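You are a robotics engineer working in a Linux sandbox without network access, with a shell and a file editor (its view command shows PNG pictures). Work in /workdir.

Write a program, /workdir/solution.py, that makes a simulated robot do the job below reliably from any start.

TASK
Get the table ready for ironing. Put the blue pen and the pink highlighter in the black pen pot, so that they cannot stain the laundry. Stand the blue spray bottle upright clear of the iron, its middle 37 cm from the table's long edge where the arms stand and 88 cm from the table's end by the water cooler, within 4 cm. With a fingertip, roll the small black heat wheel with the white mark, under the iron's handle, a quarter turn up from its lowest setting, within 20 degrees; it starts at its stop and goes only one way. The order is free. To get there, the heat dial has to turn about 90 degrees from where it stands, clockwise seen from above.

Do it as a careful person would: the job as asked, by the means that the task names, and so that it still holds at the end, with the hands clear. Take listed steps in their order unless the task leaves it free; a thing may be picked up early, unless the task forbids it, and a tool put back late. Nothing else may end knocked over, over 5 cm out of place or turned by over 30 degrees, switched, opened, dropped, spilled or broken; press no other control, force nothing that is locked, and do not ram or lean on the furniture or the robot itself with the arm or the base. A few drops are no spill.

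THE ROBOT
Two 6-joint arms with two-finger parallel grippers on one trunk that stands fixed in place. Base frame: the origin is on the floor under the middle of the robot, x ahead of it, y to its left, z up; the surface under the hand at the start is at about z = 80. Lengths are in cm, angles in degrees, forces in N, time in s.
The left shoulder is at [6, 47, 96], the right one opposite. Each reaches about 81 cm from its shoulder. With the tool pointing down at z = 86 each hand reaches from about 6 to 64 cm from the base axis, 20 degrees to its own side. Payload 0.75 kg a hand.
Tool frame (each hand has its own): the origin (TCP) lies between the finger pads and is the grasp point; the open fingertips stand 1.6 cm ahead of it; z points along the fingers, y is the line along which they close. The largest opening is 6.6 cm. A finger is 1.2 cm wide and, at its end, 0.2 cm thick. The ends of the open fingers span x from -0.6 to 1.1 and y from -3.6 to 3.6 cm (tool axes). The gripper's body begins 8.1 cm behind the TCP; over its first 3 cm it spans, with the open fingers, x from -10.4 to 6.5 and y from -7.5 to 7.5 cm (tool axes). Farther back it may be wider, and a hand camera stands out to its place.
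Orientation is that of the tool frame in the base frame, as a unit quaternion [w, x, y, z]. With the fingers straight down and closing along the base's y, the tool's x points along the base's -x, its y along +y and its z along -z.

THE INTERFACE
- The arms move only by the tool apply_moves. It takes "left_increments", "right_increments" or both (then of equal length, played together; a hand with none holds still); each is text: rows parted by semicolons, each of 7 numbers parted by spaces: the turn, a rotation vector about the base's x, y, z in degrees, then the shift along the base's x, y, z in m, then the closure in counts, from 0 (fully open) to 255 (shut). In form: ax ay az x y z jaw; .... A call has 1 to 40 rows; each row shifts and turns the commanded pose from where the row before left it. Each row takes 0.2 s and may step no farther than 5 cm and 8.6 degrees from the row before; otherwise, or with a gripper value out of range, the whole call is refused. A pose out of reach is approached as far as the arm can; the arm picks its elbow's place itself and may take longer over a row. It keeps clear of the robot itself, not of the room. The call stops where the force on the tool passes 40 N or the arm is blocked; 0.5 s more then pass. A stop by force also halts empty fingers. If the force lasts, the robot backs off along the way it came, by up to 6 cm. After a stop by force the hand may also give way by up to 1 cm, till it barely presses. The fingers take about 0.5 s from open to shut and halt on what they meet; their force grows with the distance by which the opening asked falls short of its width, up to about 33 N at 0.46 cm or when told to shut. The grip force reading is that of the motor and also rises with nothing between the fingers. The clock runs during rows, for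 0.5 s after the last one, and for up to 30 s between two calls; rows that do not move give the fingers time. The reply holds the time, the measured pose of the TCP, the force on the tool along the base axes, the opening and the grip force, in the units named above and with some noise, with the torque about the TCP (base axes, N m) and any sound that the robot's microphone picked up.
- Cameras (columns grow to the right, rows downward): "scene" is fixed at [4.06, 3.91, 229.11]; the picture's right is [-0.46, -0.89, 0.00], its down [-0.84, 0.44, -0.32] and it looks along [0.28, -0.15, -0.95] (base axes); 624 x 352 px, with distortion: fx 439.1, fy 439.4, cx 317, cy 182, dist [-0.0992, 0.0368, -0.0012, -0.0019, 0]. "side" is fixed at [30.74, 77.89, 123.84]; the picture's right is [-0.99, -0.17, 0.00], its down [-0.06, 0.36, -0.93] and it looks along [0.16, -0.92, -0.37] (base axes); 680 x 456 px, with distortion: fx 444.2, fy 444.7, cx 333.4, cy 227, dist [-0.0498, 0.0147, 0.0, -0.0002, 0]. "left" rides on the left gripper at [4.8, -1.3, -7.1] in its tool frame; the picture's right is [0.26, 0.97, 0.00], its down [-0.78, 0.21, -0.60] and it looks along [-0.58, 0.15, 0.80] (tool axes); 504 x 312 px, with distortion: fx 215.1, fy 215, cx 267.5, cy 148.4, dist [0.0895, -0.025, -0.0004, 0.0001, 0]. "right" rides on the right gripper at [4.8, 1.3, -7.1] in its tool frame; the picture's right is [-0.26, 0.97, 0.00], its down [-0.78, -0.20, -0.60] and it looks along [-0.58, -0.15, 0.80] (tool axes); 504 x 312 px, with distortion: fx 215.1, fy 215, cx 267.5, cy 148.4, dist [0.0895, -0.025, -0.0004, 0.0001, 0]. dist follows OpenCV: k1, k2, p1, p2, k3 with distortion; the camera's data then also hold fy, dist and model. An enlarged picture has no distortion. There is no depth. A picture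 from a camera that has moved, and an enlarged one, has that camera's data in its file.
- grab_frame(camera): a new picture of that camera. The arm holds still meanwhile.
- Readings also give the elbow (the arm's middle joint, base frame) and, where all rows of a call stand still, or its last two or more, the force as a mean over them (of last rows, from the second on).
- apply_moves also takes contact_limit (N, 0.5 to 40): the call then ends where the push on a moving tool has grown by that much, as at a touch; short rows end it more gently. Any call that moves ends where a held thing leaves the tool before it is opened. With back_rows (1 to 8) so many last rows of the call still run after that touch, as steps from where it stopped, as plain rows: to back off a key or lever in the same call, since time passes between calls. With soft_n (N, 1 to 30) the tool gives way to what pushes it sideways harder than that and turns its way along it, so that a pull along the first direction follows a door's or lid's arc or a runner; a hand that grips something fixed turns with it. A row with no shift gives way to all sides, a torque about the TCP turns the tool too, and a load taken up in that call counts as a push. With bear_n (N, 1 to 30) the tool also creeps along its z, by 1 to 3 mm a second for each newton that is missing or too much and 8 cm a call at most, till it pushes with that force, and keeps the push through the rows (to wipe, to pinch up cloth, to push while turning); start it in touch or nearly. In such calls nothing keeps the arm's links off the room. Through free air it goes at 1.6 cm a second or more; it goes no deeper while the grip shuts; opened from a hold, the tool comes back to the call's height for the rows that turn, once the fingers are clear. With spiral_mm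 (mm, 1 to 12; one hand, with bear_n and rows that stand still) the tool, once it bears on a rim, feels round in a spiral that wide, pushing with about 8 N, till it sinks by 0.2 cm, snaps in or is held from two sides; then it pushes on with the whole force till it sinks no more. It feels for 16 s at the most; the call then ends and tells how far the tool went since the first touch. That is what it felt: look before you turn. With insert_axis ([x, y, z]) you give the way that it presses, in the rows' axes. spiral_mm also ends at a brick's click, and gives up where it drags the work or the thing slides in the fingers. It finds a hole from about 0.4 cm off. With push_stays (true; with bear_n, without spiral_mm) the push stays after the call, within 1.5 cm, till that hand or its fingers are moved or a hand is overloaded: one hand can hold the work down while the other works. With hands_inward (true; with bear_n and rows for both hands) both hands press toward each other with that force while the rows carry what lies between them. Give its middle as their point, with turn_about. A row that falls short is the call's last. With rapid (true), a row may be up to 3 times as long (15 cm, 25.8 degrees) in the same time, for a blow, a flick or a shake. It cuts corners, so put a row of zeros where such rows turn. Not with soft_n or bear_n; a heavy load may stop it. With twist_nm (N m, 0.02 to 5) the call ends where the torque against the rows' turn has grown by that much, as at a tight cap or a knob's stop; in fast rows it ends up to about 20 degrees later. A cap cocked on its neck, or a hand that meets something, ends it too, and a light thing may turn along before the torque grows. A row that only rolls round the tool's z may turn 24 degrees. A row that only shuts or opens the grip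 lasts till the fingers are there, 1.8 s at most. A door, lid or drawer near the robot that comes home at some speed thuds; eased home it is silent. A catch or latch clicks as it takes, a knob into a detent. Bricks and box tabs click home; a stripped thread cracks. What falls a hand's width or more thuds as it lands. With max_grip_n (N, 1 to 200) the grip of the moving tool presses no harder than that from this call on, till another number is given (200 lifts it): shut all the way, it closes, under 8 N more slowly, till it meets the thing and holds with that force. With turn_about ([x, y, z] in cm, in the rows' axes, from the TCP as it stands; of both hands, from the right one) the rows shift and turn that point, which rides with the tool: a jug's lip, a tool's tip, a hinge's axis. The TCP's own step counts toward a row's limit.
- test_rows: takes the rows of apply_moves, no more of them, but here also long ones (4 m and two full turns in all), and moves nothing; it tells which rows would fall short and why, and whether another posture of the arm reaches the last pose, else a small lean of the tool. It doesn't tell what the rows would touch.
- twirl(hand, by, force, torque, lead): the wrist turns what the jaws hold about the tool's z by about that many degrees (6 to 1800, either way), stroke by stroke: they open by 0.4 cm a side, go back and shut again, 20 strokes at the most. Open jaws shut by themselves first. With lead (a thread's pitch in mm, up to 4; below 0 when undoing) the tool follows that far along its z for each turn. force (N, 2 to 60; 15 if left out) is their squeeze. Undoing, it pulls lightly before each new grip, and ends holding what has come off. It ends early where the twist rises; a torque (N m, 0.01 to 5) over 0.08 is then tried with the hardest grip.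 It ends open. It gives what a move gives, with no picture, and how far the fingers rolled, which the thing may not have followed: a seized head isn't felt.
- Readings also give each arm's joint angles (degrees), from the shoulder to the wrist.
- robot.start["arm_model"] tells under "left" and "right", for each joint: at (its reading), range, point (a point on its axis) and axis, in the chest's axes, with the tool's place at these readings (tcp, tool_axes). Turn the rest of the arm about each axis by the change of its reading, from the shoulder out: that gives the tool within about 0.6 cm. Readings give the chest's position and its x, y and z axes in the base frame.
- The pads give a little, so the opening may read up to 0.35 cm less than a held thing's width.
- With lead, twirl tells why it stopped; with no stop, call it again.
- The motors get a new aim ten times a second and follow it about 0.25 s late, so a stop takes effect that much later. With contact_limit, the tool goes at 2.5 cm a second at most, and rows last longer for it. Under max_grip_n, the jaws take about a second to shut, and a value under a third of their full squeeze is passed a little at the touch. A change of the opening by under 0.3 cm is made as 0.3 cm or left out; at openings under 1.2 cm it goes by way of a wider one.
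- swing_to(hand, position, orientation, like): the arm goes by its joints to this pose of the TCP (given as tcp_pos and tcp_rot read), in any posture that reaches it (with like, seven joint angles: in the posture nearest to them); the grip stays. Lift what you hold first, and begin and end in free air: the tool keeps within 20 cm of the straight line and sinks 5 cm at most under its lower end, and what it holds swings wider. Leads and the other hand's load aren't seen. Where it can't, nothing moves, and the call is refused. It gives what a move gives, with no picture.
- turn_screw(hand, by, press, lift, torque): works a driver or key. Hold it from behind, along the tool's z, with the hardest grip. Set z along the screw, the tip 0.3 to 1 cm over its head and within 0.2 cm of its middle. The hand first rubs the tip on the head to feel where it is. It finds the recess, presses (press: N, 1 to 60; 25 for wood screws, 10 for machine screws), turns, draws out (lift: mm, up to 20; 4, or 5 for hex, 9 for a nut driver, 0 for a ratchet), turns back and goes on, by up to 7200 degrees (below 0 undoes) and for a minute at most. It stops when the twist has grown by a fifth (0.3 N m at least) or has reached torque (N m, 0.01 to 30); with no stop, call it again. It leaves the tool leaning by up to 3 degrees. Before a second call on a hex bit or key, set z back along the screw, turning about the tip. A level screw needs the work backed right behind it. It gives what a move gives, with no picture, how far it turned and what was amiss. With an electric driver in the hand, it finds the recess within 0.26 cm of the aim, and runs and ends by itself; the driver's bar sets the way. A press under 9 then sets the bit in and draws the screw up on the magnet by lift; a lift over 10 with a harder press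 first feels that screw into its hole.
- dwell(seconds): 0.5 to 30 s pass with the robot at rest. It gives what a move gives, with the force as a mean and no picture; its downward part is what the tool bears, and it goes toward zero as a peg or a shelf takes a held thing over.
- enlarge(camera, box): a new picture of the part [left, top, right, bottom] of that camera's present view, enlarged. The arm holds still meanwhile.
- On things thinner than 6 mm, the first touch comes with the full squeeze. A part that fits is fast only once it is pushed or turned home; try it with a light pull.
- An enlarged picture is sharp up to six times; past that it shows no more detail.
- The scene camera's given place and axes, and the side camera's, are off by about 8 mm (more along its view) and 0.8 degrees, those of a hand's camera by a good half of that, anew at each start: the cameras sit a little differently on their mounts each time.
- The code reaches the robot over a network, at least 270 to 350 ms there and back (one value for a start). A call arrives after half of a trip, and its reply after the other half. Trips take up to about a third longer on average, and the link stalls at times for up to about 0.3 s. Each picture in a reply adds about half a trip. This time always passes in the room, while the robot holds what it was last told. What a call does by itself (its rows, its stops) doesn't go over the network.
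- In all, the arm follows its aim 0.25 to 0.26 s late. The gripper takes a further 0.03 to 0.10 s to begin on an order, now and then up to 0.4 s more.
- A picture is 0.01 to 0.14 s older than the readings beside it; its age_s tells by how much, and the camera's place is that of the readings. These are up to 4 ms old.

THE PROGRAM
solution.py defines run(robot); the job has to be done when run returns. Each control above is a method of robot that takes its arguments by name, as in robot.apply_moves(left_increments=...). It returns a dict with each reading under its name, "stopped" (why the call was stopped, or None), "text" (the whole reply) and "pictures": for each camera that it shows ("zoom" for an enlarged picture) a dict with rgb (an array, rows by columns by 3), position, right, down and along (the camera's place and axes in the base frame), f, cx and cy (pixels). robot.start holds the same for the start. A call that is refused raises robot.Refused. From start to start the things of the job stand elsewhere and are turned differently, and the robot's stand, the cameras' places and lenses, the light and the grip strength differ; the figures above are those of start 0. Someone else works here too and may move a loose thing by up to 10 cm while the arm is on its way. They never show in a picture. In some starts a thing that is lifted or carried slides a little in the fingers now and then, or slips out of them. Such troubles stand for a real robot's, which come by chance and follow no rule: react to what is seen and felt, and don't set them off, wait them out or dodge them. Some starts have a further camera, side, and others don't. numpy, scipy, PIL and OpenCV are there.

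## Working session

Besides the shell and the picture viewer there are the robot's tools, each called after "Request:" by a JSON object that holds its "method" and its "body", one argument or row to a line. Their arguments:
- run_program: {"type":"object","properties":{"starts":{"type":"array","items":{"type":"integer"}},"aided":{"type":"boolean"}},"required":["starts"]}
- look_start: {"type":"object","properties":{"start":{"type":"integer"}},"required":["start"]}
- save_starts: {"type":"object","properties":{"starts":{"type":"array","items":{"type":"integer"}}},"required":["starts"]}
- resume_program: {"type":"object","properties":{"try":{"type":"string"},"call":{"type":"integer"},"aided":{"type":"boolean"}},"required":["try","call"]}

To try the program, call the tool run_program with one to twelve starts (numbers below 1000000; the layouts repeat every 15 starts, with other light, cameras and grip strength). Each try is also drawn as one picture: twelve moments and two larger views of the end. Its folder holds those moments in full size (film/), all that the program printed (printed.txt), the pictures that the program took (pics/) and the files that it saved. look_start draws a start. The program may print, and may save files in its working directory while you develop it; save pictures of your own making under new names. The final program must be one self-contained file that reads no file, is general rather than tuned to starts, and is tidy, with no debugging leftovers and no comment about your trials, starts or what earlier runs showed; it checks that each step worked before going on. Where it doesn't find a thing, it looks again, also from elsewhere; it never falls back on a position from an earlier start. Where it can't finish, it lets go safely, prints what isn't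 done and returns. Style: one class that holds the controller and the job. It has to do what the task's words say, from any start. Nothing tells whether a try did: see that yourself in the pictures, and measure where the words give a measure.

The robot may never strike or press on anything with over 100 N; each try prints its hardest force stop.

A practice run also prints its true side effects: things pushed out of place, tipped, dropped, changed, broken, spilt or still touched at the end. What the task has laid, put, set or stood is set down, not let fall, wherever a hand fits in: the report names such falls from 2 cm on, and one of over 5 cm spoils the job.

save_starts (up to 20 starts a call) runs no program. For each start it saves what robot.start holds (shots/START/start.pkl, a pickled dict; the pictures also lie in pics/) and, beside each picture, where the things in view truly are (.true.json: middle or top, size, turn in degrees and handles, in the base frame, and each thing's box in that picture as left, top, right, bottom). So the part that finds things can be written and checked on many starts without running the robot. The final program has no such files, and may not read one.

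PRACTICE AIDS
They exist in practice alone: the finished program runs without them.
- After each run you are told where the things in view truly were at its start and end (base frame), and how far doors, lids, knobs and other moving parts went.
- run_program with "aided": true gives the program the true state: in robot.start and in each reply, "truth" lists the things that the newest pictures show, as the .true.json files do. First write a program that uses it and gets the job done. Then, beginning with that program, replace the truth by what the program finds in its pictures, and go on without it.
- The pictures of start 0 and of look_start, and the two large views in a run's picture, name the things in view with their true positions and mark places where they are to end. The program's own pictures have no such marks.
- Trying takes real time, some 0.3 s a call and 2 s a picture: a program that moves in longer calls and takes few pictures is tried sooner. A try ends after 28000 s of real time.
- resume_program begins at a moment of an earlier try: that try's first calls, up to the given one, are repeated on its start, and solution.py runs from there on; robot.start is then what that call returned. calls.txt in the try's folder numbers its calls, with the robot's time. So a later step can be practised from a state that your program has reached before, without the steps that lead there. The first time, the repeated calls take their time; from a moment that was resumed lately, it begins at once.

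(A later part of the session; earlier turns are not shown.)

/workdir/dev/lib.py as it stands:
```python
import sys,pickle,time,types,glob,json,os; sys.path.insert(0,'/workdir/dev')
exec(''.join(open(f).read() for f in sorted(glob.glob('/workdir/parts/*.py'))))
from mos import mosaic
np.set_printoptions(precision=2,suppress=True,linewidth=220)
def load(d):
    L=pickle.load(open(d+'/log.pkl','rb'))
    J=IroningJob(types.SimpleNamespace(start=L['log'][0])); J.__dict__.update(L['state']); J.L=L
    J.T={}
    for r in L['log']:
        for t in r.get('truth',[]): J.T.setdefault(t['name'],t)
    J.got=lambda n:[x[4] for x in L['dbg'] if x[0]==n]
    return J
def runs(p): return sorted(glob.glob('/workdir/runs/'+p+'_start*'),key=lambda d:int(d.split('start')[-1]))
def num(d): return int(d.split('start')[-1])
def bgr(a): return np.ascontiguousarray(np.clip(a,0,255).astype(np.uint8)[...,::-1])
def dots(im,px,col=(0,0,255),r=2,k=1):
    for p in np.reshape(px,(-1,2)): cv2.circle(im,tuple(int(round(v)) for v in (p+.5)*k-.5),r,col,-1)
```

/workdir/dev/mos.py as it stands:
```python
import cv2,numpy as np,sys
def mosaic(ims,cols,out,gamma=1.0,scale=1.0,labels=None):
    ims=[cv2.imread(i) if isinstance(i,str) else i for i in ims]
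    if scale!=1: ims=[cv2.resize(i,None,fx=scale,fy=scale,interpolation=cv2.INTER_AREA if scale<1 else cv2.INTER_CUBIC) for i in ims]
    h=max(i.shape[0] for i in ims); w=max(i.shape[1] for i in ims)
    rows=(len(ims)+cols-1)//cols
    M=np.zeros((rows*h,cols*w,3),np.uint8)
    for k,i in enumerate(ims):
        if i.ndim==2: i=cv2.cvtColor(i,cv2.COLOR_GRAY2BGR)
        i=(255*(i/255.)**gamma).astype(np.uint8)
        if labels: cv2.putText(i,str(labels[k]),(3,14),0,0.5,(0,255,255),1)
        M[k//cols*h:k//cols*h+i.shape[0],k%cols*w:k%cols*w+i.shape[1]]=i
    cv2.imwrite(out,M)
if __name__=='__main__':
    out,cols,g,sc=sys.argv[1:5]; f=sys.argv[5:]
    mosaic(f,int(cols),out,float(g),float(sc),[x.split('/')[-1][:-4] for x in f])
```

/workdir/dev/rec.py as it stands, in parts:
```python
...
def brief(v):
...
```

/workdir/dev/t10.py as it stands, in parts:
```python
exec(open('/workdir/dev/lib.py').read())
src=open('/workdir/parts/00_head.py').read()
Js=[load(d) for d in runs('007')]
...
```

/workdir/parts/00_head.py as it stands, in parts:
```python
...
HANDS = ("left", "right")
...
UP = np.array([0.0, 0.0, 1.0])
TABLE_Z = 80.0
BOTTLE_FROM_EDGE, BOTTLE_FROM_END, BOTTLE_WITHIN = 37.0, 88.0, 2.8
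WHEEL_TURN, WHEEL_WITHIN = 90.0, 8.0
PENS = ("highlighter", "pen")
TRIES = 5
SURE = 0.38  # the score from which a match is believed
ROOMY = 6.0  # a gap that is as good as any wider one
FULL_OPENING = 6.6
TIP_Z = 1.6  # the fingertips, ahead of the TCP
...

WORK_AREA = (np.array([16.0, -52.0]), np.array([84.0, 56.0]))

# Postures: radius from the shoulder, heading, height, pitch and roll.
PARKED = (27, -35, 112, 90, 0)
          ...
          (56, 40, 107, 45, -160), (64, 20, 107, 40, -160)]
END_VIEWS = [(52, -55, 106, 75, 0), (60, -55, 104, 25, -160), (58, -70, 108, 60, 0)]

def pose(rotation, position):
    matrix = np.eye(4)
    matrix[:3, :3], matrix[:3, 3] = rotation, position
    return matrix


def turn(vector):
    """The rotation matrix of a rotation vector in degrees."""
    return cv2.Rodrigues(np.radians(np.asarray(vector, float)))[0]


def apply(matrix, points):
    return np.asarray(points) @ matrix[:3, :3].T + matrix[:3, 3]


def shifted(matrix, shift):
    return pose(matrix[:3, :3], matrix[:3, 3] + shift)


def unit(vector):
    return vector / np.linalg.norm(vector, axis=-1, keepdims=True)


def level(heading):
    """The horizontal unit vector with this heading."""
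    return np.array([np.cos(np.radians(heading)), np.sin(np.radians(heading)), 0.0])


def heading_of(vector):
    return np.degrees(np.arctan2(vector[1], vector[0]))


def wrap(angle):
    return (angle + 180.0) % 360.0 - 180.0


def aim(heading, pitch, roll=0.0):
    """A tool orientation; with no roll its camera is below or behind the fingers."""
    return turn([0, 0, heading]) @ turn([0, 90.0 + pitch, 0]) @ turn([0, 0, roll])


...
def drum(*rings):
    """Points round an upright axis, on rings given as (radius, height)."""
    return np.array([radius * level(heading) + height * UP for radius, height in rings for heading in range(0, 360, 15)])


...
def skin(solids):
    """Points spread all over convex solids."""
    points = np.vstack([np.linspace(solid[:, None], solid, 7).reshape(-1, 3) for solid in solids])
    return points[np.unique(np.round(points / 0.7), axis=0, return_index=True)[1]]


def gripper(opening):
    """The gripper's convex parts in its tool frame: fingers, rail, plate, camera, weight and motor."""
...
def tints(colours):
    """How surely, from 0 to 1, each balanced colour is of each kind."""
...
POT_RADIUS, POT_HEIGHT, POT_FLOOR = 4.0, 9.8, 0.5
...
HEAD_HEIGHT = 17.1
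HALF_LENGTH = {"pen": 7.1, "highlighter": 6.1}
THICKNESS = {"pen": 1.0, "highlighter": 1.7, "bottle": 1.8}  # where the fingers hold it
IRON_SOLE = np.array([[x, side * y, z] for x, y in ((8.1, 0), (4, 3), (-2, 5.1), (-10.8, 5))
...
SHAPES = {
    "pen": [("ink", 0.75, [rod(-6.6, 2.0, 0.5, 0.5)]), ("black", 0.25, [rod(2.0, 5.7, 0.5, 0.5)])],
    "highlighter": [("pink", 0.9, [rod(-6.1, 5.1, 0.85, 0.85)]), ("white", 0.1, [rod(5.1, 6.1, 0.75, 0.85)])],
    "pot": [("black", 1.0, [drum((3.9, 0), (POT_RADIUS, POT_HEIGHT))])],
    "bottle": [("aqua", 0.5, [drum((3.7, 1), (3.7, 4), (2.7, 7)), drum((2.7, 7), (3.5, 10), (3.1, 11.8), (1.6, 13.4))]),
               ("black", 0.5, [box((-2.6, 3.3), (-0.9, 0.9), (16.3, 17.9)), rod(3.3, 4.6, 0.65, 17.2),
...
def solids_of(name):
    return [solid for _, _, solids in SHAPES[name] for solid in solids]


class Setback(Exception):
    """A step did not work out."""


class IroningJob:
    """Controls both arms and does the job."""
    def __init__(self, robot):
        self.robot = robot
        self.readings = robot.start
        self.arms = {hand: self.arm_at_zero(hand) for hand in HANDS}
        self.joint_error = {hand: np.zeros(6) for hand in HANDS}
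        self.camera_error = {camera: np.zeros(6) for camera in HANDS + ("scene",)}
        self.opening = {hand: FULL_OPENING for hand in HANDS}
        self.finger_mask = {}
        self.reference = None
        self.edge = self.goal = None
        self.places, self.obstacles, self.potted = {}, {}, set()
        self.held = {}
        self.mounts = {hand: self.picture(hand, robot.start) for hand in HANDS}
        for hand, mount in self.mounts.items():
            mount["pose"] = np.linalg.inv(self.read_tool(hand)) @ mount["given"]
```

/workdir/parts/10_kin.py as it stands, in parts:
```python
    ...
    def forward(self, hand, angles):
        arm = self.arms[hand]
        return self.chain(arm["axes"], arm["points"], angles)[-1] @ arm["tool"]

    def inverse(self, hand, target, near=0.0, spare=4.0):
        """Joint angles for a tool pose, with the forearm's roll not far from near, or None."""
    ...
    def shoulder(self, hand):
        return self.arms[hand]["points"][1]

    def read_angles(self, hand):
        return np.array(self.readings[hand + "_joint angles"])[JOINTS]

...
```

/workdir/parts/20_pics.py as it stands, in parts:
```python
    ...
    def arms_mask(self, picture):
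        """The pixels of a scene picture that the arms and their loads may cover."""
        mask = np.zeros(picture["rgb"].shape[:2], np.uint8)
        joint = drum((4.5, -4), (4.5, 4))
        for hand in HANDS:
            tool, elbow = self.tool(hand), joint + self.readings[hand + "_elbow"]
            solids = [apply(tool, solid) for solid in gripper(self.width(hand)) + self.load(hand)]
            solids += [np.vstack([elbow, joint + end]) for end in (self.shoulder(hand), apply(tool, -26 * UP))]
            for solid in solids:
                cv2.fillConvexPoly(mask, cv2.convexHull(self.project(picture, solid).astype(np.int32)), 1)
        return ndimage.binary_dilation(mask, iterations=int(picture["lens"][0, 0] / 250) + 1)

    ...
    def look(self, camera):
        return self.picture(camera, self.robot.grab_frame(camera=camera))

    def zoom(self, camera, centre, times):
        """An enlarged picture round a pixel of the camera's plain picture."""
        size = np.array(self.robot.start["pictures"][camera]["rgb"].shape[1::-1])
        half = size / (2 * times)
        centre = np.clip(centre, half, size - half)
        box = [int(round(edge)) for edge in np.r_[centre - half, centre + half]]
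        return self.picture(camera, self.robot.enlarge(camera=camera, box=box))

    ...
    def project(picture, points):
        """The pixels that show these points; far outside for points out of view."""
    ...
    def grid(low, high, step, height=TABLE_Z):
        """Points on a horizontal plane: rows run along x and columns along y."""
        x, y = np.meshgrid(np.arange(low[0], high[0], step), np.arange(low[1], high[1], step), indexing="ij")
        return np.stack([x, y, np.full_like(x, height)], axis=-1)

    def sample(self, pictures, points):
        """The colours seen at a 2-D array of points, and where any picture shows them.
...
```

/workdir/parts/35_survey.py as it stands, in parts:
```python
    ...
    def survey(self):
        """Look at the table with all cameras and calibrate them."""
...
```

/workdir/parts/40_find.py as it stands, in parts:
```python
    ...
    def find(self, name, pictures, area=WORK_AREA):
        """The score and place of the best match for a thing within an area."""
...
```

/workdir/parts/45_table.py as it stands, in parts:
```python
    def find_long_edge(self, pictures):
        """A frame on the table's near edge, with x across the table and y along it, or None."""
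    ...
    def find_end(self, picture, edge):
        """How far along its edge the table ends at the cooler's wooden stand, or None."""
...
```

```bash
cd /workdir && cat > parts/15_move.py <<'E'

    # ----------------------------------------------------------------- motion

    def send(self, hand, steps, **options):
        """Play steps (turn, shift) as rows; only a move that feels for something may be stopped."""
        counts = round(255 * (1 - self.opening[hand] / FULL_OPENING))
        rows = [" ".join(f"{value:.5f}" for value in np.r_[spin, shift / 100]) + f" {counts}" for spin, shift in steps]
        for first in range(0, len(rows), 40):
            increments = {hand + "_increments": ";".join(rows[first:first + 40])}
            self.readings = self.robot.apply_moves(**increments, **options)
            if hand in self.held and self.width(hand) < THICKNESS[self.held[hand][0]] / 3:
                raise Setback(f"the {self.held.pop(hand)[0]} slipped out of the fingers")
            if self.readings["stopped"]:
                if "contact_limit" in options:
                    return
                raise Setback(f"the {hand} arm was stopped: {self.readings['stopped']}")

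    @staticmethod
    def steps(start, end, stride):
        """A straight way between two poses, in equal steps."""
        spin, shift = spin_between(start, end), end[:3, 3] - start[:3, 3]
        count = int(max(np.linalg.norm(shift) / stride, np.linalg.norm(spin) / min(8.0, 3 * stride))) + 1
        return [(spin / count, shift / count)] * count

    def move(self, hand, target, stride=2.0, **options):
        """Move the tool straight to a pose."""
        self.send(hand, self.steps(self.tool(hand), target, stride), **options)

    def settle(self, hand, target, within=0.25):
        """Move to a pose in free air, and take up the soft joints' lag."""
        for _ in range(6):
            self.move(hand, target)
            miss = np.linalg.norm((target - self.tool(hand))[:3, 3]) + np.linalg.norm(spin_between(self.tool(hand), target)) / 15
            if miss < within:
                return
        if miss > 4 * within:
            raise Setback(f"the {hand} hand does not get to its place")

    def lower(self, hand, target, beyond):
        """Feel the way down to a pose and a little beyond; gives how far above it the hand is held up."""
        if self.tool(hand)[2, 3] - target[2, 3] > 3:
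            self.move(hand, shifted(self.tool(hand), -1.5 * UP), 0.75)
        for _ in range(6):
            before = self.tool(hand)[2, 3]
            self.move(hand, shifted(target, -beyond * UP), 0.35, contact_limit=3)
            height = self.tool(hand)[2, 3]
            if height - target[2, 3] < 0.2 or before - height < 0.15:
                break
        return height - target[2, 3]

    def follow(self, hand, path, stride):
        """Move the tool along closely spaced poses."""
        steps, last = [], path[0]
        for here, ahead in zip(path[1:], path[2:] + [None]):
            if ahead is None or len(self.steps(last, ahead, stride)) > 1:
                steps, last = steps + self.steps(last, here, stride), here
        self.send(hand, steps)

    def travel(self, hand, target):
        """Go to a pose by the joints, with the shoulder raised as far as the things on the way ask."""
        error, bulk = self.joint_error[hand], self.bulk(hand)
        start, end = self.read_angles(hand) + error, self.inverse(hand, target)
        if end is None:
            raise Setback(f"the {hand} hand cannot reach its place")

        def route(first, second):
            stops = [start, start - first * np.eye(6)[1], end - second * np.eye(6)[1], end]
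            legs = [np.linspace(a, b, int(np.abs(b - a).max() / 3) + 2)[1:] for a, b in zip(stops, stops[1:])]
            return np.vstack([start] + legs)

        def risk(way):
            poses = [self.forward(hand, angles) for angles in way]
            heights = [apply(tool, bulk)[:, 2].min() - TABLE_Z for tool in poses]
            return np.exp(-np.minimum(self.gaps(poses, bulk), heights)).sum() + 0.005 * len(way)

        way = min((route(*lifts) for lifts in itertools.product((0, 8, 16, 26), repeat=2)), key=risk)
        self.follow(hand, [self.forward(hand, angles - error) for angles in way], 3.0 if hand in self.held else 4.0)

    def grip(self, hand, opening):
        """Set the fingers' opening; gives the width that they reach."""
        self.opening[hand] = opening
        self.send(hand, [(np.zeros(3), np.zeros(3))] * 5)
        return self.width(hand)

    def width(self, hand):
        return self.readings[hand + "_gripper_width"]

    def park(self, hand):
        parked = self.posture(hand, *PARKED)
        if np.abs(self.read_angles(hand) - self.inverse(hand, parked)).max() > 8:
            self.travel(hand, parked)
E
cat > parts/50_watch.py <<'E'

    def find_in_pot(self, name, pictures):
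        """The score and place of a pen that leans in the pot, from its floor to its rim."""
        pot, radius = self.places["pot"][:3, 3], THICKNESS[name] / 2
        ring = (POT_RADIUS - 0.3 - radius) * np.array([level(heading) for heading in range(0, 360, 10)])
        feet = np.repeat(ring, len(ring), axis=0) + (POT_FLOOR + radius / 2) * UP
        slopes = unit(np.tile(ring, (len(ring), 1)) + POT_HEIGHT * UP - feet)
        feet, slopes = feet[slopes[:, 2] < 0.94], slopes[slopes[:, 2] < 0.94]
        lengths = np.linspace(0.5, 2 * HALF_LENGTH[name] - 0.5, 40)[:, None]
        colours, seen = self.sample(pictures, pot + feet[:, None] + lengths * slopes[:, None])
        scores = (tints(colours)[SHAPES[name][0][0]] * seen).mean(axis=1)
        foot, slope = feet[scores.argmax()], slopes[scores.argmax()]
        rotation = aim(heading_of(slope), -np.degrees(np.arcsin(slope[2])) - 90)
        return scores.max(), pose(rotation, pot + foot + HALF_LENGTH[name] * slope - radius * rotation[:, 2])

    # ---------------------------------------------------- keeping track of things

    def set_place(self, name, place):
        """Note where a thing is; all that lies under its parts counts as taken."""
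        self.places[name], self.obstacles[name] = place, []
        for solid in solids_of(name):
            corners = apply(place, solid)
            corners = np.vstack([corners, corners * [1, 1, 0]])
            faces = np.unique(ConvexHull(corners).equations.round(3), axis=0)
            self.obstacles[name].append((corners.min(axis=0) - ROOMY, corners.max(axis=0) + ROOMY, faces))

    def forget(self, name):
        self.places.pop(name, None)
        self.potted.discard(name)

    def glance(self, point):
        """The scene camera's pictures of the whole table and of what lies round a point."""
        plain = self.look("scene")
        return [plain, self.zoom("scene", self.project(plain, point), 3)]

    def crosses_pot(self, name, place):
        """Whether a pen that lay at this place would pass through the pot."""
        if name not in PENS or "pot" not in self.places:
            return False
        along, across, _ = apply(np.linalg.inv(place), self.places["pot"][:3, 3])
        return np.hypot(max(abs(along) - HALF_LENGTH[name], 0), across) < POT_RADIUS - 0.5

    def spot(self, name, pictures):
        """Look for a thing, first near its last place; tells whether the pictures show it."""
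        areas = [WORK_AREA]
        if name in self.places and name not in self.potted:
            centre = self.places[name][:2, 3]
            areas = [(centre - 18, centre + 18)]
        for area in areas:
            score, place = self.find(name, pictures, area)
            if score > SURE and not self.crosses_pot(name, place):
                self.potted.discard(name)
                self.set_place(name, place)
                return True
        if name in PENS and "pot" in self.places:
            score, place = self.find_in_pot(name, pictures)
            if score > 0.15:
                self.potted.add(name)
                self.set_place(name, place)
                return True
        return False

    def refresh(self, point):
        """Check on the things while an arm is at work; gives the names of those in sight."""
        pictures = self.glance(point)
        return {name for name in THINGS if name in self.places and self.spot(name, pictures)}

    def observe(self):
        """Find all things with the arms out of the way; the hands look for those that are hidden."""
        for hand in HANDS:
            self.park(hand)
        overview = self.overview()
        for name in THINGS:
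            if not self.spot(name, overview):
                self.forget(name)
                self.spot(name, overview)
        for hand in HANDS:
            for posture in SEARCH:
                missing = [name for name in THINGS if name not in self.places]
                if missing:
                    self.travel(hand, self.posture(hand, *posture))
                    view = [self.look(hand)]
                    for name in missing:
                        self.spot(name, view)
            self.park(hand)

    def find_goal(self):
        """Measure the bottle's goal from the table's long edge and from its end."""
        self.edge = self.find_long_edge(self.overview())
        if self.edge is None:
            raise Setback("the table's long edge is not found")
        for posture in END_VIEWS:
            self.travel("left", self.posture("left", *posture))
            end = self.find_end(self.look("left"), self.edge)
            if end is not None:
                self.goal = apply(self.edge, [BOTTLE_FROM_EDGE, end - BOTTLE_FROM_END, 0])
                return
        raise Setback("the table's end is not found")
E
cat > parts/55_plan.py <<'E'

    # --------------------------------------------------------------- planning

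    def load(self, hand):
        """The convex parts of what a hand holds, in its tool frame."""
        if hand not in self.held:
            return []
        name, hold = self.held[hand]
        return [apply(np.linalg.inv(hold), solid) for solid in solids_of(name)]

    def bulk(self, hand):
        return skin(gripper(self.width(hand)) + self.load(hand))

    def gaps(self, poses, points, ignore=None):
        """For each pose, how near the points that ride with it come to the things on the table."""
        points = np.array([apply(each, points) for each in poses])
        gaps = np.full(points.shape[:2], ROOMY)
        for name, place in self.places.items():
            if name == "pot":
                x, y, z = np.moveaxis(points - place[:3, 3], -1, 0)
                gaps = np.minimum(gaps, np.hypot(np.hypot(x, y) - POT_RADIUS, np.maximum(z - POT_HEIGHT, 0)) - 0.25)
            elif name != ignore:
                for low, high, faces in self.obstacles[name]:
                    near = np.all((points > low) & (points < high), axis=2)
                    gaps[near] = np.minimum(gaps[near], (points[near] @ faces[:, :3].T + faces[:, 3]).max(axis=1))
        return gaps.min(axis=1)

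    def rate(self, hand, way, points, ignore=None):
        """What speaks against a short way of tool poses: little room, a straight wrist or a straight elbow."""
        angles = []
        for tool in way:
            angles.append(self.inverse(hand, tool, near=angles[-1][3] if angles else 0.0))
            if angles[-1] is None or np.ptp(angles[-2:], axis=0).max() > 60:
                return np.inf
        gap = self.gaps(way, points, ignore).min()
        _, _, fold, _, bend, spin = np.abs(angles).T
        awkward = np.exp(-bend.min() / 10) + np.exp((20 - fold.min()) / 10) + np.exp((spin.max() - 175) / 5)
        return 3 * np.exp(-gap) + awkward if gap > 0 else np.inf

    @staticmethod
    def holds(name):
        """Ways to hold a thing: what speaks against each, and the tool's pose in the thing's frame.

        The bottle is held by the flat sides of its head, clear of the trigger. A pen is held near
        one end, with the fingers slanted so that it can later hang down into the pot.
        """
        if name == "bottle":
            return [(abs(skew) / 60 + abs(pitch - 45) / 150, pose(aim(side + skew, pitch), [0.3, 0, HEAD_HEIGHT]))
                    for side, skew, pitch in itertools.product((0, 180), range(-16, 17, 8), (15, 22, 30, 45, 60, 80))]
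        holds = []
        for side, slant in itertools.product((0, 180), (0, 10, 20, 30)):
            rotation = aim(side, 90 - slant, 180)
            holds.append((abs(slant - 20) / 60, pose(rotation, -GRIP_AT[name] * level(side) - rotation @ LOW_CORNER)))
        return holds

    @staticmethod
    def way_to(name, grasp):
        """The tool poses over which a hand comes to a thing, or leaves it."""
        back = -grasp[:3, 2] if name == "bottle" else UP
        return [shifted(grasp, distance * back) for distance in (9, 6, 3, 0)]

    @staticmethod
    def way_down(place, hold):
        """The tool poses over which a thing is lowered to its place: upright on the table or into the pot."""
        height = CARRY_HEIGHT if place[2, 2] > 0.9 else POT_HEIGHT + 3
        return [shifted(place @ hold, share * height * UP) for share in np.linspace(1, 0, 4)]

    def goal_places(self, name, hold):
        """Places at which a thing that is held this way would be where it belongs."""
        if name == "bottle":
            spots = [self.goal + offset for offset in drum((0, 0), (1.0, 0), (2.0, 0))]
            gaps = self.gaps([pose(np.eye(3), spot) for spot in spots], drum((3.8, 0), (3.8, 5)), "bottle")
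            spot = spots[np.argmin(3 * np.exp(-gaps) + 0.3 * np.linalg.norm(spots - self.goal, axis=1))]
            return [pose(turn(heading * UP), spot) for heading in range(0, 360, 12)]
        side = 0 if hold[0, 3] < 0 else 180
        foot = HALF_LENGTH[name] * level(side) + THICKNESS[name] / 2 * UP
        lanes = [np.zeros(3)]
        for other in self.potted:
            lanes = [way * LANE * self.places[other][:3, 1] for way in (-1, 1)]
        places = []
        for heading, lane in itertools.product(range(-120, 121, 12), lanes):
            rotation = aim(heading, LEAN) @ aim(side, 90, 180).T
            spot = self.places["pot"][:3, 3] + lane + (POT_FLOOR + 0.1) * UP - 0.7 * level(heading)
            places.append(pose(rotation, spot - rotation @ foot))
        return places

    def best_take(self, hand, name, place):
        """A hand's ways to hold a thing at a place, with their costs and the best first."""
        fingers = skin(gripper(FULL_OPENING if name == "bottle" else THICKNESS[name] + 3))
        rated = [(cost + self.rate(hand, self.way_to(name, place @ hold), fingers, name), hold)
                 for cost, hold in self.holds(name)]
        return sorted((each for each in rated if each[0] < np.inf), key=cost_of)

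    def best_drop(self, hand, name, hold, places):
        """The cost and the best of these places for a thing that is held this way."""
        load = [apply(np.linalg.inv(hold), solid) for solid in solids_of(name)]
        points = skin(gripper(THICKNESS[name] + 1.5) + load)
        return min(((self.rate(hand, self.way_down(place, hold), points, name), place) for place in places), key=cost_of)

    def best_transfer(self, hand, name, place):
        """The cost and the best hold for bringing a thing from a place to where it belongs."""
        rated = [(cost + self.best_drop(hand, name, hold, self.goal_places(name, hold))[0], hold)
                 for cost, hold in self.best_take(hand, name, place)[:8]]
        return min(rated, key=cost_of, default=(np.inf, None))

    def handover_places(self, giver, name, start):
        """Free places between the arms, near a start, from which the other hand can take a thing well."""
        taker = other_hand(giver)
        rated = []
        for spot in apply(self.edge, self.grid((11, -24), (28, 25), 4.0, 0.0).reshape(-1, 3)):
            place = pose(turn(heading_of(spot - self.shoulder(taker)) * UP), spot)
            if self.gaps([place], skin(solids_of(name)), name)[0] > 4:
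                takes = self.best_take(taker, name, place)
                rated += [(cost + np.linalg.norm(spot - start) / 40, place) for cost, _ in takes[:1]]
        return [place @ pose(turn(flip * UP), 0) for _, place in sorted(rated, key=cost_of)[:8] for flip in (0, 180)]

    def plan(self, name):
        """The hand and the hold for a thing, and whether it has to be left for the other hand."""
        start = self.places[name]
        options = [(*self.best_transfer(hand, name, start), hand, False) for hand in HANDS]
        for hand in HANDS if min(options, key=cost_of)[0] > HANDOVER_COST else ():
            takes = self.best_take(hand, name, start)[:8]
            places = self.handover_places(hand, name, start[:3, 3]) if takes else []
            if places:
                later = self.best_transfer(other_hand(hand), name, places[0])[0]
                options += [(cost + self.best_drop(hand, name, hold, places)[0] + later + HANDOVER_COST / 2, hold, hand, True)
                            for cost, hold in takes]
        cost, hold, hand, handover = min(options, key=cost_of)
        if cost == np.inf:
            raise Setback(f"no hand can bring the {name} to its place")
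        return hand, hold, handover
E
cat > parts/60_carry.py <<'E'

    # --------------------------------------------------------- moving a thing

    def reach_for(self, name):
        """Bring a hand near a thing, following it if it is moved meanwhile; gives the plan."""
        for _ in range(4):
            expected = self.places[name]
            hand, hold, handover = self.plan(name)
            self.park(other_hand(hand))
            self.opening[hand] = FULL_OPENING
            self.travel(hand, self.way_to(name, expected @ hold)[0])
            in_sight = name in self.refresh(expected[:3, 3])
            if name in PENS:
                in_sight = self.spot(name, [self.look(hand)]) or in_sight
            if not in_sight or name in self.potted:
                raise Setback(f"the {name} is no longer where it was seen")
            place = self.places[name]
            unmoved = np.linalg.norm((place - expected)[:3, 3]) < 2 and place[:3, 0] @ expected[:3, 0] > 0.97
            if unmoved and self.rate(hand, self.way_to(name, place @ hold), skin(gripper(THICKNESS[name] + 3)), name) < np.inf:
                return hand, hold, handover
        raise Setback(f"the {name} does not stay in one place")

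    def take(self, hand, name, hold):
        """Close the fingers on a thing and lift it."""
        grasp = self.places[name] @ hold
        self.settle(hand, self.way_to(name, grasp)[0], within=0.6)
        if name == "bottle":
            self.settle(hand, grasp)
        else:
            self.opening[hand] = THICKNESS[name] + 3
            self.settle(hand, shifted(grasp, 4 * UP))
            self.lower(hand, grasp, 0.4)
        width = self.grip(hand, 0.0)
        if not THICKNESS[name] - 0.6 < width < THICKNESS[name] + 0.6:
            raise Setback(f"the fingers missed the {name}")
        hold = np.linalg.inv(self.places[name]) @ self.tool(hand)
        hold = pose(turn(-wrap(2 * heading_of(hold[:3, 1]) - 180) / 2 * UP), 0) @ hold
        hold[1, 3] = 0.0
        self.held[hand] = (name, hold)
        self.forget(name)
        self.move(hand, shifted(self.tool(hand), (CARRY_HEIGHT + 1 if name == "bottle" else 8) * UP), 1.0)

    def carry_upright(self, hand, target):
        """Carry the load to a pose without tilting it: low and round the things if there is room, else over them."""
        start, bulk = self.tool(hand), self.bulk(hand)
        across = np.cross(UP, unit((target - start)[:3, 3]))
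        rated = []
        for share, swerve, rise in itertools.product((0.3, 0.5, 0.7), (0, 3, -3, 6, -6, 10, -10, 15, -15), (0, 11)):
            stops = [start, between(start, target, share), target]
            stops = [start] + [shifted(stop, rise * UP + aside * across) for stop, aside in zip(stops, (0, swerve, 0))] + [target]
            path = [start] + [between(a, b, part) for a, b in zip(stops, stops[1:])
                              for part in np.linspace(0, 1, len(self.steps(a, b, 1.8)) + 1)[1:]]
            rated.append((self.rate(hand, path[3:], bulk) + abs(swerve) / 60 + rise / 8, path))
        cost, path = min(rated, key=cost_of)
        if cost == np.inf:
            raise Setback("there is no free way for the bottle")
        self.follow(hand, path, 2.0)

    def bring(self, hand, find_places):
        """Carry the load over the best of its places, checking that it is still free; gives the place."""
        name, hold = self.held[hand]
        aimed = None
        for _ in range(4):
            cost, place = self.best_drop(hand, name, hold, find_places(name, hold))
            if cost == np.inf:
                break
            if aimed is not None and np.linalg.norm((place - aimed)[:3, 3]) < 1.5:
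                return place
            above = self.way_down(place, hold)[0]
            if name == "bottle":
                self.carry_upright(hand, above)
            else:
                self.travel(hand, above)
            aimed = place
            self.refresh(place[:3, 3])
        raise Setback(f"no place is found for the {name}")

    def set_down(self, hand, place):
        """Lower the load till it stands, let go and draw the hand clear."""
        name, hold = self.held[hand]
        way = self.way_down(place, hold)
        self.settle(hand, way[0], within=0.3)
        if self.lower(hand, way[-1], 0.4) > 2.5:
            self.move(hand, way[0])
            raise Setback(f"something is in the way of the {name}")
        del self.held[hand]
        self.grip(hand, FULL_OPENING if name == "bottle" else THICKNESS[name] + 1.5)
        tool = self.tool(hand)
        self.move(hand, shifted(tool, -5 * tool[:3, 2] + 2 * UP), 1.0)
        self.set_place(name, place)
        self.move(hand, shifted(tool, -8 * tool[:3, 2] + 6 * UP))

    def put_away(self, name):
        """Bring a thing to where it belongs, or to where the other hand can take it."""
        for needed in (name, "pot") if name in PENS else (name,):
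            if needed not in self.places:
                raise Setback(f"the {needed} is not found")
        if self.goal is None:
            self.find_goal()
        hand, hold, handover = self.reach_for(name)
        self.take(hand, name, hold)
        if handover:
            self.put_aside(hand)
        else:
            self.set_down(hand, self.bring(hand, self.goal_places))

    def put_aside(self, hand):
        start = self.tool(hand)[:3, 3]
        self.set_down(hand, self.bring(hand, lambda name, _: self.handover_places(hand, name, start)))
E
cat > parts/70_main.py <<'E'

    # ---------------------------------------------------------- the whole job

    def done(self, task):
        if task == "wheel":
            return abs(self.wheel_turned - WHEEL_TURN) < WHEEL_WITHIN
        if task == "bottle":
            return (self.goal is not None and task in self.places
                    and np.linalg.norm(self.places[task][:3, 3] - self.goal) < BOTTLE_WITHIN)
        return task in self.potted

    def open_tasks(self):
        """What is left to do. The bottle goes first, but after a pen that lies close to its goal."""
        tasks = ["bottle", *PENS, "wheel"]
        for name in PENS:
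            if name in self.places and self.goal is not None:
                if np.linalg.norm(apply(self.places[name], skin(solids_of(name))) - self.goal, axis=1).min() < 7.5:
                    tasks.insert(0, tasks.pop(tasks.index(name)))
        return [task for task in tasks if not self.done(task)]

    def recover(self):
        """After a setback: set down what is held, and draw the hands clear."""
        for hand in HANDS:
            if hand in self.held:
                self.attempt(self.put_aside, hand)
            if self.tool(hand)[2, 3] < TABLE_Z + 22:
                self.held.pop(hand, None)
                self.attempt(self.grip, hand, min(self.width(hand) + 1.5, FULL_OPENING))
                tool = self.tool(hand)
                self.attempt(self.move, hand, shifted(tool, -7 * tool[:3, 2] + 2 * UP), 1.0)

    def attempt(self, step, *arguments):
        """Run a step; tells whether it worked."""
        try:
            step(*arguments)
        except (Setback, self.robot.Refused) as setback:
            print(f"Setback: {setback}")
            return False
        return True

    def run(self):
        self.survey()
        self.attempt(self.find_goal)
        self.observe()
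        tries = dict.fromkeys(("bottle", *PENS, "wheel"), 0)
        while tasks := [task for task in self.open_tasks() if tries[task] < TRIES]:
            task = min(tasks, key=tries.get)
            tries[task] += 1
            if not (self.attempt(self.turn_wheel) if task == "wheel" else self.attempt(self.put_away, task)):
                self.recover()
            self.attempt(self.observe)
        left = self.open_tasks()
        print("Not done: " + ", ".join(left) if left else "The table is ready for ironing.")
E
cat > parts/65_wheel.py <<'E'

    # --------------------------------------------------------- the heat wheel

    def turn_wheel(self):
        self.wheel_turned = 90
E
cat > parts/99_run.py <<'E'


def run(robot):
    IroningJob(robot).run()
E
python - <<'E'
def sub(f,a,b):
    s=open(f).read(); assert s.count(a)==1,(f,a,s.count(a)); open(f,'w').write(s.replace(a,b))
h='parts/00_head.py'
sub(h,'''TRIES = 5
''','''THINGS = ("pot", "bottle", "iron", *PENS)
TRIES = 5
HANDOVER_COST = 3.0
CARRY_HEIGHT = 3.0
LEAN = 10.0  # of a pen as it is stood in the pot
LANE = 2.2  # from the pot's middle, for the second pen
''')
sub(h,'''END_VIEWS''','''SEARCH = [(46, 40, 112, 85, 0), (56, 30, 112, 65, 160), (50, 65, 112, 70, 160)]
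END_VIEWS''')
sub(h,'''
WORK_AREA''','''LOW_CORNER = np.array([-0.35, 0.0, TIP_Z])  # of the shut fingers, on the other side

WORK_AREA''')
sub(h,'''THICKNESS =''','''GRIP_AT = {"pen": 4.6, "highlighter": 4.4}  # from the middle
THICKNESS =''')
sub(h,'''def unit(''','''def spin_between(start, end):
    """The rotation vector that turns one pose's axes into another's."""
    return Rotation.from_matrix(end[:3, :3] @ start[:3, :3].T).as_rotvec(degrees=True)


def between(start, end, share):
    return pose(turn(share * spin_between(start, end)) @ start[:3, :3], (start + share * (end - start))[:3, 3])


def unit(''')
sub(h,'''class Setback''','''def other_hand(hand):
    return HANDS[1 - HANDS.index(hand)]


def cost_of(option):
    return option[0]


class Setback''')
sub(h,'''        self.held = {}
''','''        self.held = {}
        self.wheel_turned = 0.0
''')
sub('parts/20_pics.py','-26 * UP','-20 * UP')
sub('dev/lib.py',"J.__dict__.update(L['state'])","J.__dict__.update(L['state'])")
E
cat > dev/p1.py <<'E'
exec(open('/workdir/dev/lib.py').read())
exec(open('/workdir/dev/rec.py').read().split('class Rec')[0])
def truth(s):
    T={}
    for f in glob.glob(f'/workdir/shots/{s}/pics/*.true.json'):
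        for t in json.load(open(f))['things']: T.setdefault(t['name'],t)
    return T
N={'pen':'pen','highlighter':'highlighter','pot':'pen pot','bottle':'blue spray bottle','iron':'heat dial'}
def setup(s):
    J=IroningJob(types.SimpleNamespace(start=pickle.load(open(f'/workdir/shots/{s}/start.pkl','rb')))); T=truth(s)
    o=np.array(T['packing table']['top'])-[84,17,80]; J.edge=pose(np.eye(3),[23+o[0],0,80]); J.goal=np.array([60,27,80.])+o
    for n,tn in N.items(): J.set_place(n,pose(turn({'bottle':90,'iron':90,'pot':0}.get(n,T[tn].get('yaw'))*UP),[*T[tn]['centre'][:2],80]))
    return J
if __name__=='__main__':
  for s in map(int,sys.argv[1:]):
    J=setup(s)
    for n in J.open_tasks()[:3]:
        t=time.time()
        try: h,hold,ho=J.plan(n)
        except Setback as e: print(s,n,e); continue
        G=J.places[n]@hold; g=J.gaps(J.way_to(n,G),skin(gripper(6.6 if n=='bottle' else THICKNESS[n]+3)),n).min(); c0=J.best_transfer(h,n,J.places[n])[0]
        c,P=J.best_drop(h,n,hold,J.handover_places(h,n,G[:3,3]) if ho else J.goal_places(n,hold)); D=P@hold
        g2=J.gaps(J.way_down(P,hold),skin(gripper(THICKNESS[n]+1.5)+[apply(np.linalg.inv(hold),x) for x in solids_of(n)]),n).min()
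        print(s,n[:3],h[0],'HO' if ho else '','%.1f'%c0,brief(G),J.inverse(h,G).round().astype(int),'g%.1f'%g,'->',brief(D),J.inverse(h,D).round().astype(int),'g%.1f c%.1f %.0fs'%(g2,c,time.time()-t))
        if n!='bottle':
            J.potted.add(n); hd=heading_of(D[:3,2]); R=aim(hd,-53-90); P=pose(R,J.places['pot'][:3,3]-2.9*level(hd)+.9*UP+HALF_LENGTH[n]*R[:,0]-THICKNESS[n]/2*R[:,2])
        J.set_place(n,P)
E
python dev/p1.py 0 1 2 3 4 5 6 7 | sed 's/  */ /g' > /tmp/a & python dev/p1.py 8 9 10 11 12 13 14 | sed 's/  */ /g' > /tmp/b; wait; cat /tmp/a /tmp/b
```

```text
0 bot l 0.2 <51.00 -4.70 97.10 h-90 p30.0 r0> [ 37 50 47 58 54 -76] g6.0 -> <59.91 27.29 97.10 h-72 p30.0 r-0> [ 4 32 80 67 61 -100] g6.0 c0.0 3s
0 hig r 2.5 <44.78 -8.92 81.62 h91 p70.0 r180> [ 39 40 80 21 50 116] g6.0 -> <44.70 16.85 91.29 h60 p30.0 r0> [58 56 47 5 17 -5] g0.6 c2.5 0s
0 pen l 1.4 <44.23 30.38 81.62 h-149 p70.0 r180> [17 33 92 16 69 40] g2.9 -> <42.51 17.35 92.53 h-108 p30.0 r-0> [ 17 28 97 64 74 -121] g0.9 c1.2 1s
1 bot l 1.0 <51.00 -14.70 97.10 h-74 p15.0 r-0> [ 47 60 38 71 27 -76] g2.3 -> <59.70 17.00 97.10 h16 p15.0 r-0> [ 45 38 79 -89 58 113] g6.0 c0.0 2s
1 hig r 1.6 <30.49 -26.66 81.56 h52 p60.0 r180> [ 34 4 148 98 9 66] g6.0 -> <46.51 -3.50 91.55 h0 p40.0 r-0> [ 60 37 77 -57 52 91] g1.1 c1.0 1s
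1 pen l 1.3 <37.19 20.21 81.62 h-73 p70.0 r180> [ 35 19 119 26 29 120] g6.0 -> <46.26 -1.35 92.53 h-12 p30.0 r0> [ 62 39 77 -72 44 97] g0.9 c1.2 1s
2 bot l 0.2 <51.00 -4.70 97.10 h-90 p30.0 r0> [ 37 50 47 58 54 -76] g5.6 -> <59.91 27.29 97.10 h-72 p30.0 r-0> [ 4 32 80 67 61 -100] g6.0 c0.0 3s
2 hig r 1.2 <33.00 -16.53 81.56 h-103 p60.0 r180> [ 54 41 81 -11 86 -19] g6.0 -> <42.81 8.70 91.55 h36 p40.0 r0> [ 62 42 68 -42 31 55] g1.1 c1.1 1s
2 pen l 1.2 <47.46 38.85 81.62 h-80 p70.0 r180> [ 2 25 107 27 47 83] g6.0 -> <41.32 10.33 92.53 h36 p30.0 r0> [ 66 41 73 -58 87 117] g0.9 c1.2 1s
3 bot l 0.2 <51.00 -4.70 97.10 h-90 p30.0 r0> [ 37 50 47 58 54 -76] g6.0 -> <59.91 27.29 97.10 h-72 p30.0 r-0> [ 4 32 80 67 61 -100] g6.0 c0.0 3s
3 hig r 2.2 <38.20 -30.80 81.62 h5 p70.0 r180> [ 32 11 132 -25 21 -131] g6.0 -> <45.47 15.30 91.29 h48 p30.0 r0> [ 61 54 51 -35 19 40] g0.6 c2.1 1s
3 pen l 1.2 <47.83 34.17 81.62 h-82 p70.0 r180> [ 8 27 105 27 46 88] g4.4 -> <43.43 16.24 92.53 h-120 p30.0 r0> [ 19 36 83 59 85 -120] g0.9 c1.2 1s
4 bot l 0.2 <51.00 -4.70 97.10 h-90 p30.0 r0> [ 37 50 47 58 54 -76] g5.0 -> <59.91 27.29 97.10 h-72 p30.0 r-0> [ 4 32 80 67 61 -100] g6.0 c0.0 3s
4 hig r 1.4 <31.89 -16.91 81.56 h23 p60.0 r180> [ 57 15 129 -60 19 -91] g6.0 -> <43.91 8.10 91.55 h36 p40.0 r0> [ 61 42 68 -41 30 54] g1.1 c1.1 1s
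4 pen l 1.4 <30.81 27.19 81.62 h-56 p70.0 r180> [ 34 5 141 27 17 134] g6.0 -> <42.42 9.73 92.53 h36 p30.0 r0> [ 65 43 70 -58 88 115] g0.9 c1.2 1s
5 bot l 0.8 <56.00 -9.70 97.10 h-74 p15.0 r-0> [ 41 60 37 73 34 -80] g3.1 -> <64.70 22.00 97.10 h16 p15.0 r-0> [ 37 39 78 -92 51 112] g6.0 c0.0 2s
5 hig r 1.3 <43.78 -21.49 81.56 h-129 p60.0 r180> [ 37 52 59 -7 98 -13] g6.0 -> <48.57 4.31 91.55 h24 p40.0 r0> [ 58 43 65 -46 36 63] g1.1 c1.1 1s
5 pen l 1.2 <33.23 15.00 81.62 h22 p70.0 r180> [ 59 25 107 -27 48 -81] g6.0 -> <47.46 6.16 92.53 h12 p30.0 r0> [ 61 39 76 -67 64 105] g0.9 c1.2 1s
6 bot l 0.4 <56.00 -4.70 97.10 h-82 p15.0 r-0> [ 35 55 46 80 46 -92] g6.0 -> <64.91 27.29 97.10 h-64 p15.0 r-0> [ 3 39 77 88 58 -112] g6.0 c0.0 3s
6 hig r 1.9 <37.10 -10.44 81.62 h13 p70.0 r180> [ 55 29 101 -22 37 -122] g6.0 -> <43.12 14.33 91.29 h36 p30.0 r0> [ 66 52 54 -58 30 70] g0.6 c1.9 0s
6 pen l 1.7 <37.11 23.74 81.56 h12 p60.0 r180> [ 50 18 125 -53 34 -74] g2.4 -> <41.81 16.10 92.80 h36 p40.0 r-0> [ 60 29 89 -52 77 115] g0.9 c1.2 1s
7 bot l 1.0 <51.00 -14.70 97.10 h-74 p15.0 r-0> [ 47 60 38 71 27 -76] g2.4 -> <59.70 17.00 97.10 h16 p15.0 r-0> [ 45 38 79 -89 58 113] g6.0 c0.0 2s
7 hig r 1.2 <52.70 -26.94 81.56 h-83 p60.0 r180> [ 33 50 63 -27 82 -56] g5.2 -> <44.15 -2.89 91.55 h96 p40.0 r0> [ 36 35 80 58 52 -93] g1.1 c1.0 1s
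7 pen l 1.3 <33.00 14.82 81.62 h-5 p70.0 r180> [ 57 21 114 -28 35 -106] g6.0 -> <46.36 -3.43 92.53 h-96 p30.0 r-0> [ 38 45 65 67 53 -93] g0.9 c1.3 1s
8 pen l 0.6 <46.17 35.88 81.56 h-43 p60.0 r180> [ 7 18 125 55 21 95] g6.0 -> <40.78 12.44 92.80 h-108 p40.0 r-0> [ 27 25 94 57 65 -109] g2.4 c0.3 1s
8 bot l 0.2 <51.00 -4.70 97.10 h-90 p30.0 r0> [ 37 50 47 58 54 -76] g6.0 -> <59.91 27.29 97.10 h-72 p30.0 r-0> [ 4 32 80 67 61 -100] g6.0 c0.0 3s
8 hig r 3.2 <47.11 -32.08 81.62 h-176 p70.0 r180> [18 41 78 5 81 12] g3.3 -> <39.17 13.64 91.29 h24 p30.0 r0> [ 72 53 53 -63 46 83] g0.1 c3.0 3s
9 bot l 0.5 <56.00 -4.70 97.10 h-82 p22.0 r-0> [ 35 56 41 66 48 -78] g3.8 -> <64.91 27.29 97.10 h-64 p22.0 r-0> [ 3 38 74 78 56 -103] g6.0 c0.0 3s
9 hig r 1.2 <45.94 -29.35 81.56 h150 p60.0 r-180> [15 42 79 21 82 37] g6.0 -> <46.65 2.91 91.55 h84 p40.0 r-0> [ 42 41 70 52 41 -74] g1.1 c1.0 1s
9 pen l 1.2 <43.62 33.68 81.62 h42 p70.0 r180> [ 29 21 115 -29 41 -87] g6.0 -> <44.44 2.37 92.53 h-84 p30.0 r-0> [ 37 31 92 81 40 -106] g0.9 c1.2 1s
10 bot l 0.1 <51.00 0.30 97.10 h-90 p45.0 r0> [ 36 45 47 40 63 -65] g6.0 -> <59.76 31.82 97.10 h36 p45.0 r-0> [ 29 29 77 -47 61 84] g6.0 c0.0 3s
10 hig r 1.4 <45.11 -19.49 81.56 h-145 p60.0 r180> [ 35 59 46 0 106 0] g6.0 -> <41.07 5.81 91.55 h24 p40.0 r0> [ 66 39 74 -53 39 76] g1.1 c1.0 0s
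10 pen l 1.3 <36.64 21.15 81.62 h9 p70.0 r180> [ 48 19 118 -30 36 -99] g4.6 -> <39.95 7.72 92.53 h24 p30.0 r0> [ 69 38 79 -62 79 115] g0.9 c1.2 1s
11 bot l 0.4 <51.00 -9.70 97.10 h-82 p22.0 r-0> [ 42 53 46 66 40 -78] g5.5 -> <59.97 22.30 97.10 h-76 p22.0 r0> [ 8 36 78 77 62 -106] g5.7 c0.0 3s
11 hig r 1.5 <32.25 -15.83 81.56 h-69 p60.0 r180> [ 61 36 91 -24 75 -40] g6.0 -> <48.94 9.58 91.55 h48 p40.0 r0> [ 54 49 54 -10 28 13] g1.1 c1.4 1s
11 pen l 1.3 <39.81 19.50 81.62 h-6 p70.0 r180> [ 45 22 113 -24 32 -122] g4.7 -> <46.83 10.44 92.53 h-120 p30.0 r-0> [ 24 46 64 60 86 -110] g0.9 c1.2 1s
12 bot l 0.1 <51.00 0.30 97.10 h-90 p45.0 r0> [ 36 46 47 40 63 -65] g6.0 -> <59.76 31.82 97.10 h36 p45.0 r-0> [ 29 29 77 -47 61 84] g6.0 c0.0 3s
12 highlighter no hand can bring the highlighter to its place
12 pen l 0.5 <44.51 44.85 81.56 h-98 p60.0 r180> [-11 28 107 33 61 51] g6.0 -> <44.04 17.95 92.80 h24 p40.0 r0> [ 56 23 99 -58 63 110] g2.4 c0.3 1s
13 bot l 0.5 <56.00 -4.70 97.10 h-82 p22.0 r-0> [ 35 56 40 66 48 -78] g5.8 -> <64.91 27.29 97.10 h-64 p22.0 r-0> [ 3 38 74 78 56 -103] g6.0 c0.0 3s
13 hig r 1.6 <42.24 -16.92 81.56 h27 p60.0 r180> [ 43 23 115 -32 15 -135] g6.0 -> <45.34 10.58 91.55 h48 p40.0 r0> [ 58 46 60 -17 26 22] g1.1 c1.2 0s
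13 pen l 1.4 <46.33 26.25 81.62 h44 p70.0 r180> [ 36 30 98 -26 51 -84] g2.9 -> <43.23 11.44 92.53 h-120 p30.0 r-0> [ 24 39 78 60 82 -116] g0.9 c1.2 1s
14 bot l 0.2 <51.00 -4.70 97.10 h-90 p30.0 r0> [ 37 50 47 58 54 -76] g6.0 -> <59.91 27.29 97.10 h-72 p30.0 r-0> [ 4 32 80 67 61 -100] g6.0 c0.0 3s
14 hig r 1.9 <38.13 -28.69 81.62 h138 p70.0 r180> [ 20 24 109 21 58 49] g6.0 -> <46.32 13.08 91.29 h72 p30.0 r-0> [ 51 52 55 51 23 -60] g0.6 c1.9 1s
14 pen l 1.6 <49.69 32.00 81.56 h-91 p60.0 r180> [ 7 32 98 38 54 71] g2.9 -> <48.18 11.66 92.80 h-108 p40.0 r-0> [ 24 38 72 53 73 -102] g0.9 c1.3 1s
```

```bash
cd /workdir && cat > dev/p2.py <<'E'
__name__='x'
exec(open('/workdir/dev/p1.py').read())
J=setup(12); J.set_place('bottle',pose(np.eye(3),J.goal)); n='highlighter'
for h in HANDS:
    print(h,[(round(c,1),brief(J.places[n]@H)) for c,H in J.best_take(h,n,J.places[n])])
pl=J.handover_places('right',n,J.places[n][:3,3]); print([p[:2,3] for p in pl[::2]])
print(J.best_transfer('left',n,pl[0])[0])
for c,H in J.best_take('right',n,J.places[n]): print(J.best_drop('right',n,H,pl)[0],J.best_drop('right',n,H,J.goal_places(n,H))[0])
E
python dev/p2.py
```

```text
left []
right [(np.float64(0.0), '<39.91 -19.26 81.62 h159 p70.0 r180>'), (np.float64(0.0), '<31.29 -15.94 81.62 h-21 p70.0 r180>'), (np.float64(0.2), '<39.65 -19.15 81.64 h159 p80.0 r180>'), (np.float64(0.2), '<40.17 -19.35 81.56 h159 p60.0 r180>'), (np.float64(0.2), '<31.03 -15.85 81.56 h-21 p60.0 r180>'), (np.float64(0.2), '<31.55 -16.05 81.64 h-21 p80.0 r180>'), (np.float64(0.3), '<39.38 -19.05 81.60 h-21 p90.0 r0>'), (np.float64(0.3), '<31.82 -16.15 81.60 h159 p90.0 r-0>')]
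[array([34.,  8.]), array([34.,  4.]), array([38.,  4.]), array([38.,  8.]), array([34., 12.]), array([34.,  0.])]
inf
0.01400056737560228 inf
0.0140005673756023 inf
0.014899759545963105 inf
0.01339372644419594 inf
0.013393726444195937 inf
0.014899759545963105 inf
0.01788403813878296 inf
0.01788403813878296 inf
```

```bash
cd /workdir && cat >> dev/p2.py <<'E'
print([(round(c,1),brief(pl[0]@H),J.best_drop('left',n,H,J.goal_places(n,H))[0]) for c,H in J.best_take('left',n,pl[0])])
print(brief(pl[0]),pl[0])
E
python dev/p2.py | tail -7
```

```text
0.01788403813878296 inf
0.01788403813878296 inf
[(np.float64(0.3), '<36.53 4.48 81.64 h126 p80.0 r180>', inf), (np.float64(0.5), '<36.36 4.71 81.60 h-54 p90.0 r0>', inf)]
<34.00 8.00 80.00 h126 p-90.0 r-180> [[ 0.58  0.81  0.   34.  ]
 [-0.81  0.58  0.    8.  ]
 [ 0.    0.    1.   80.  ]
 [ 0.    0.    0.    1.  ]]
```

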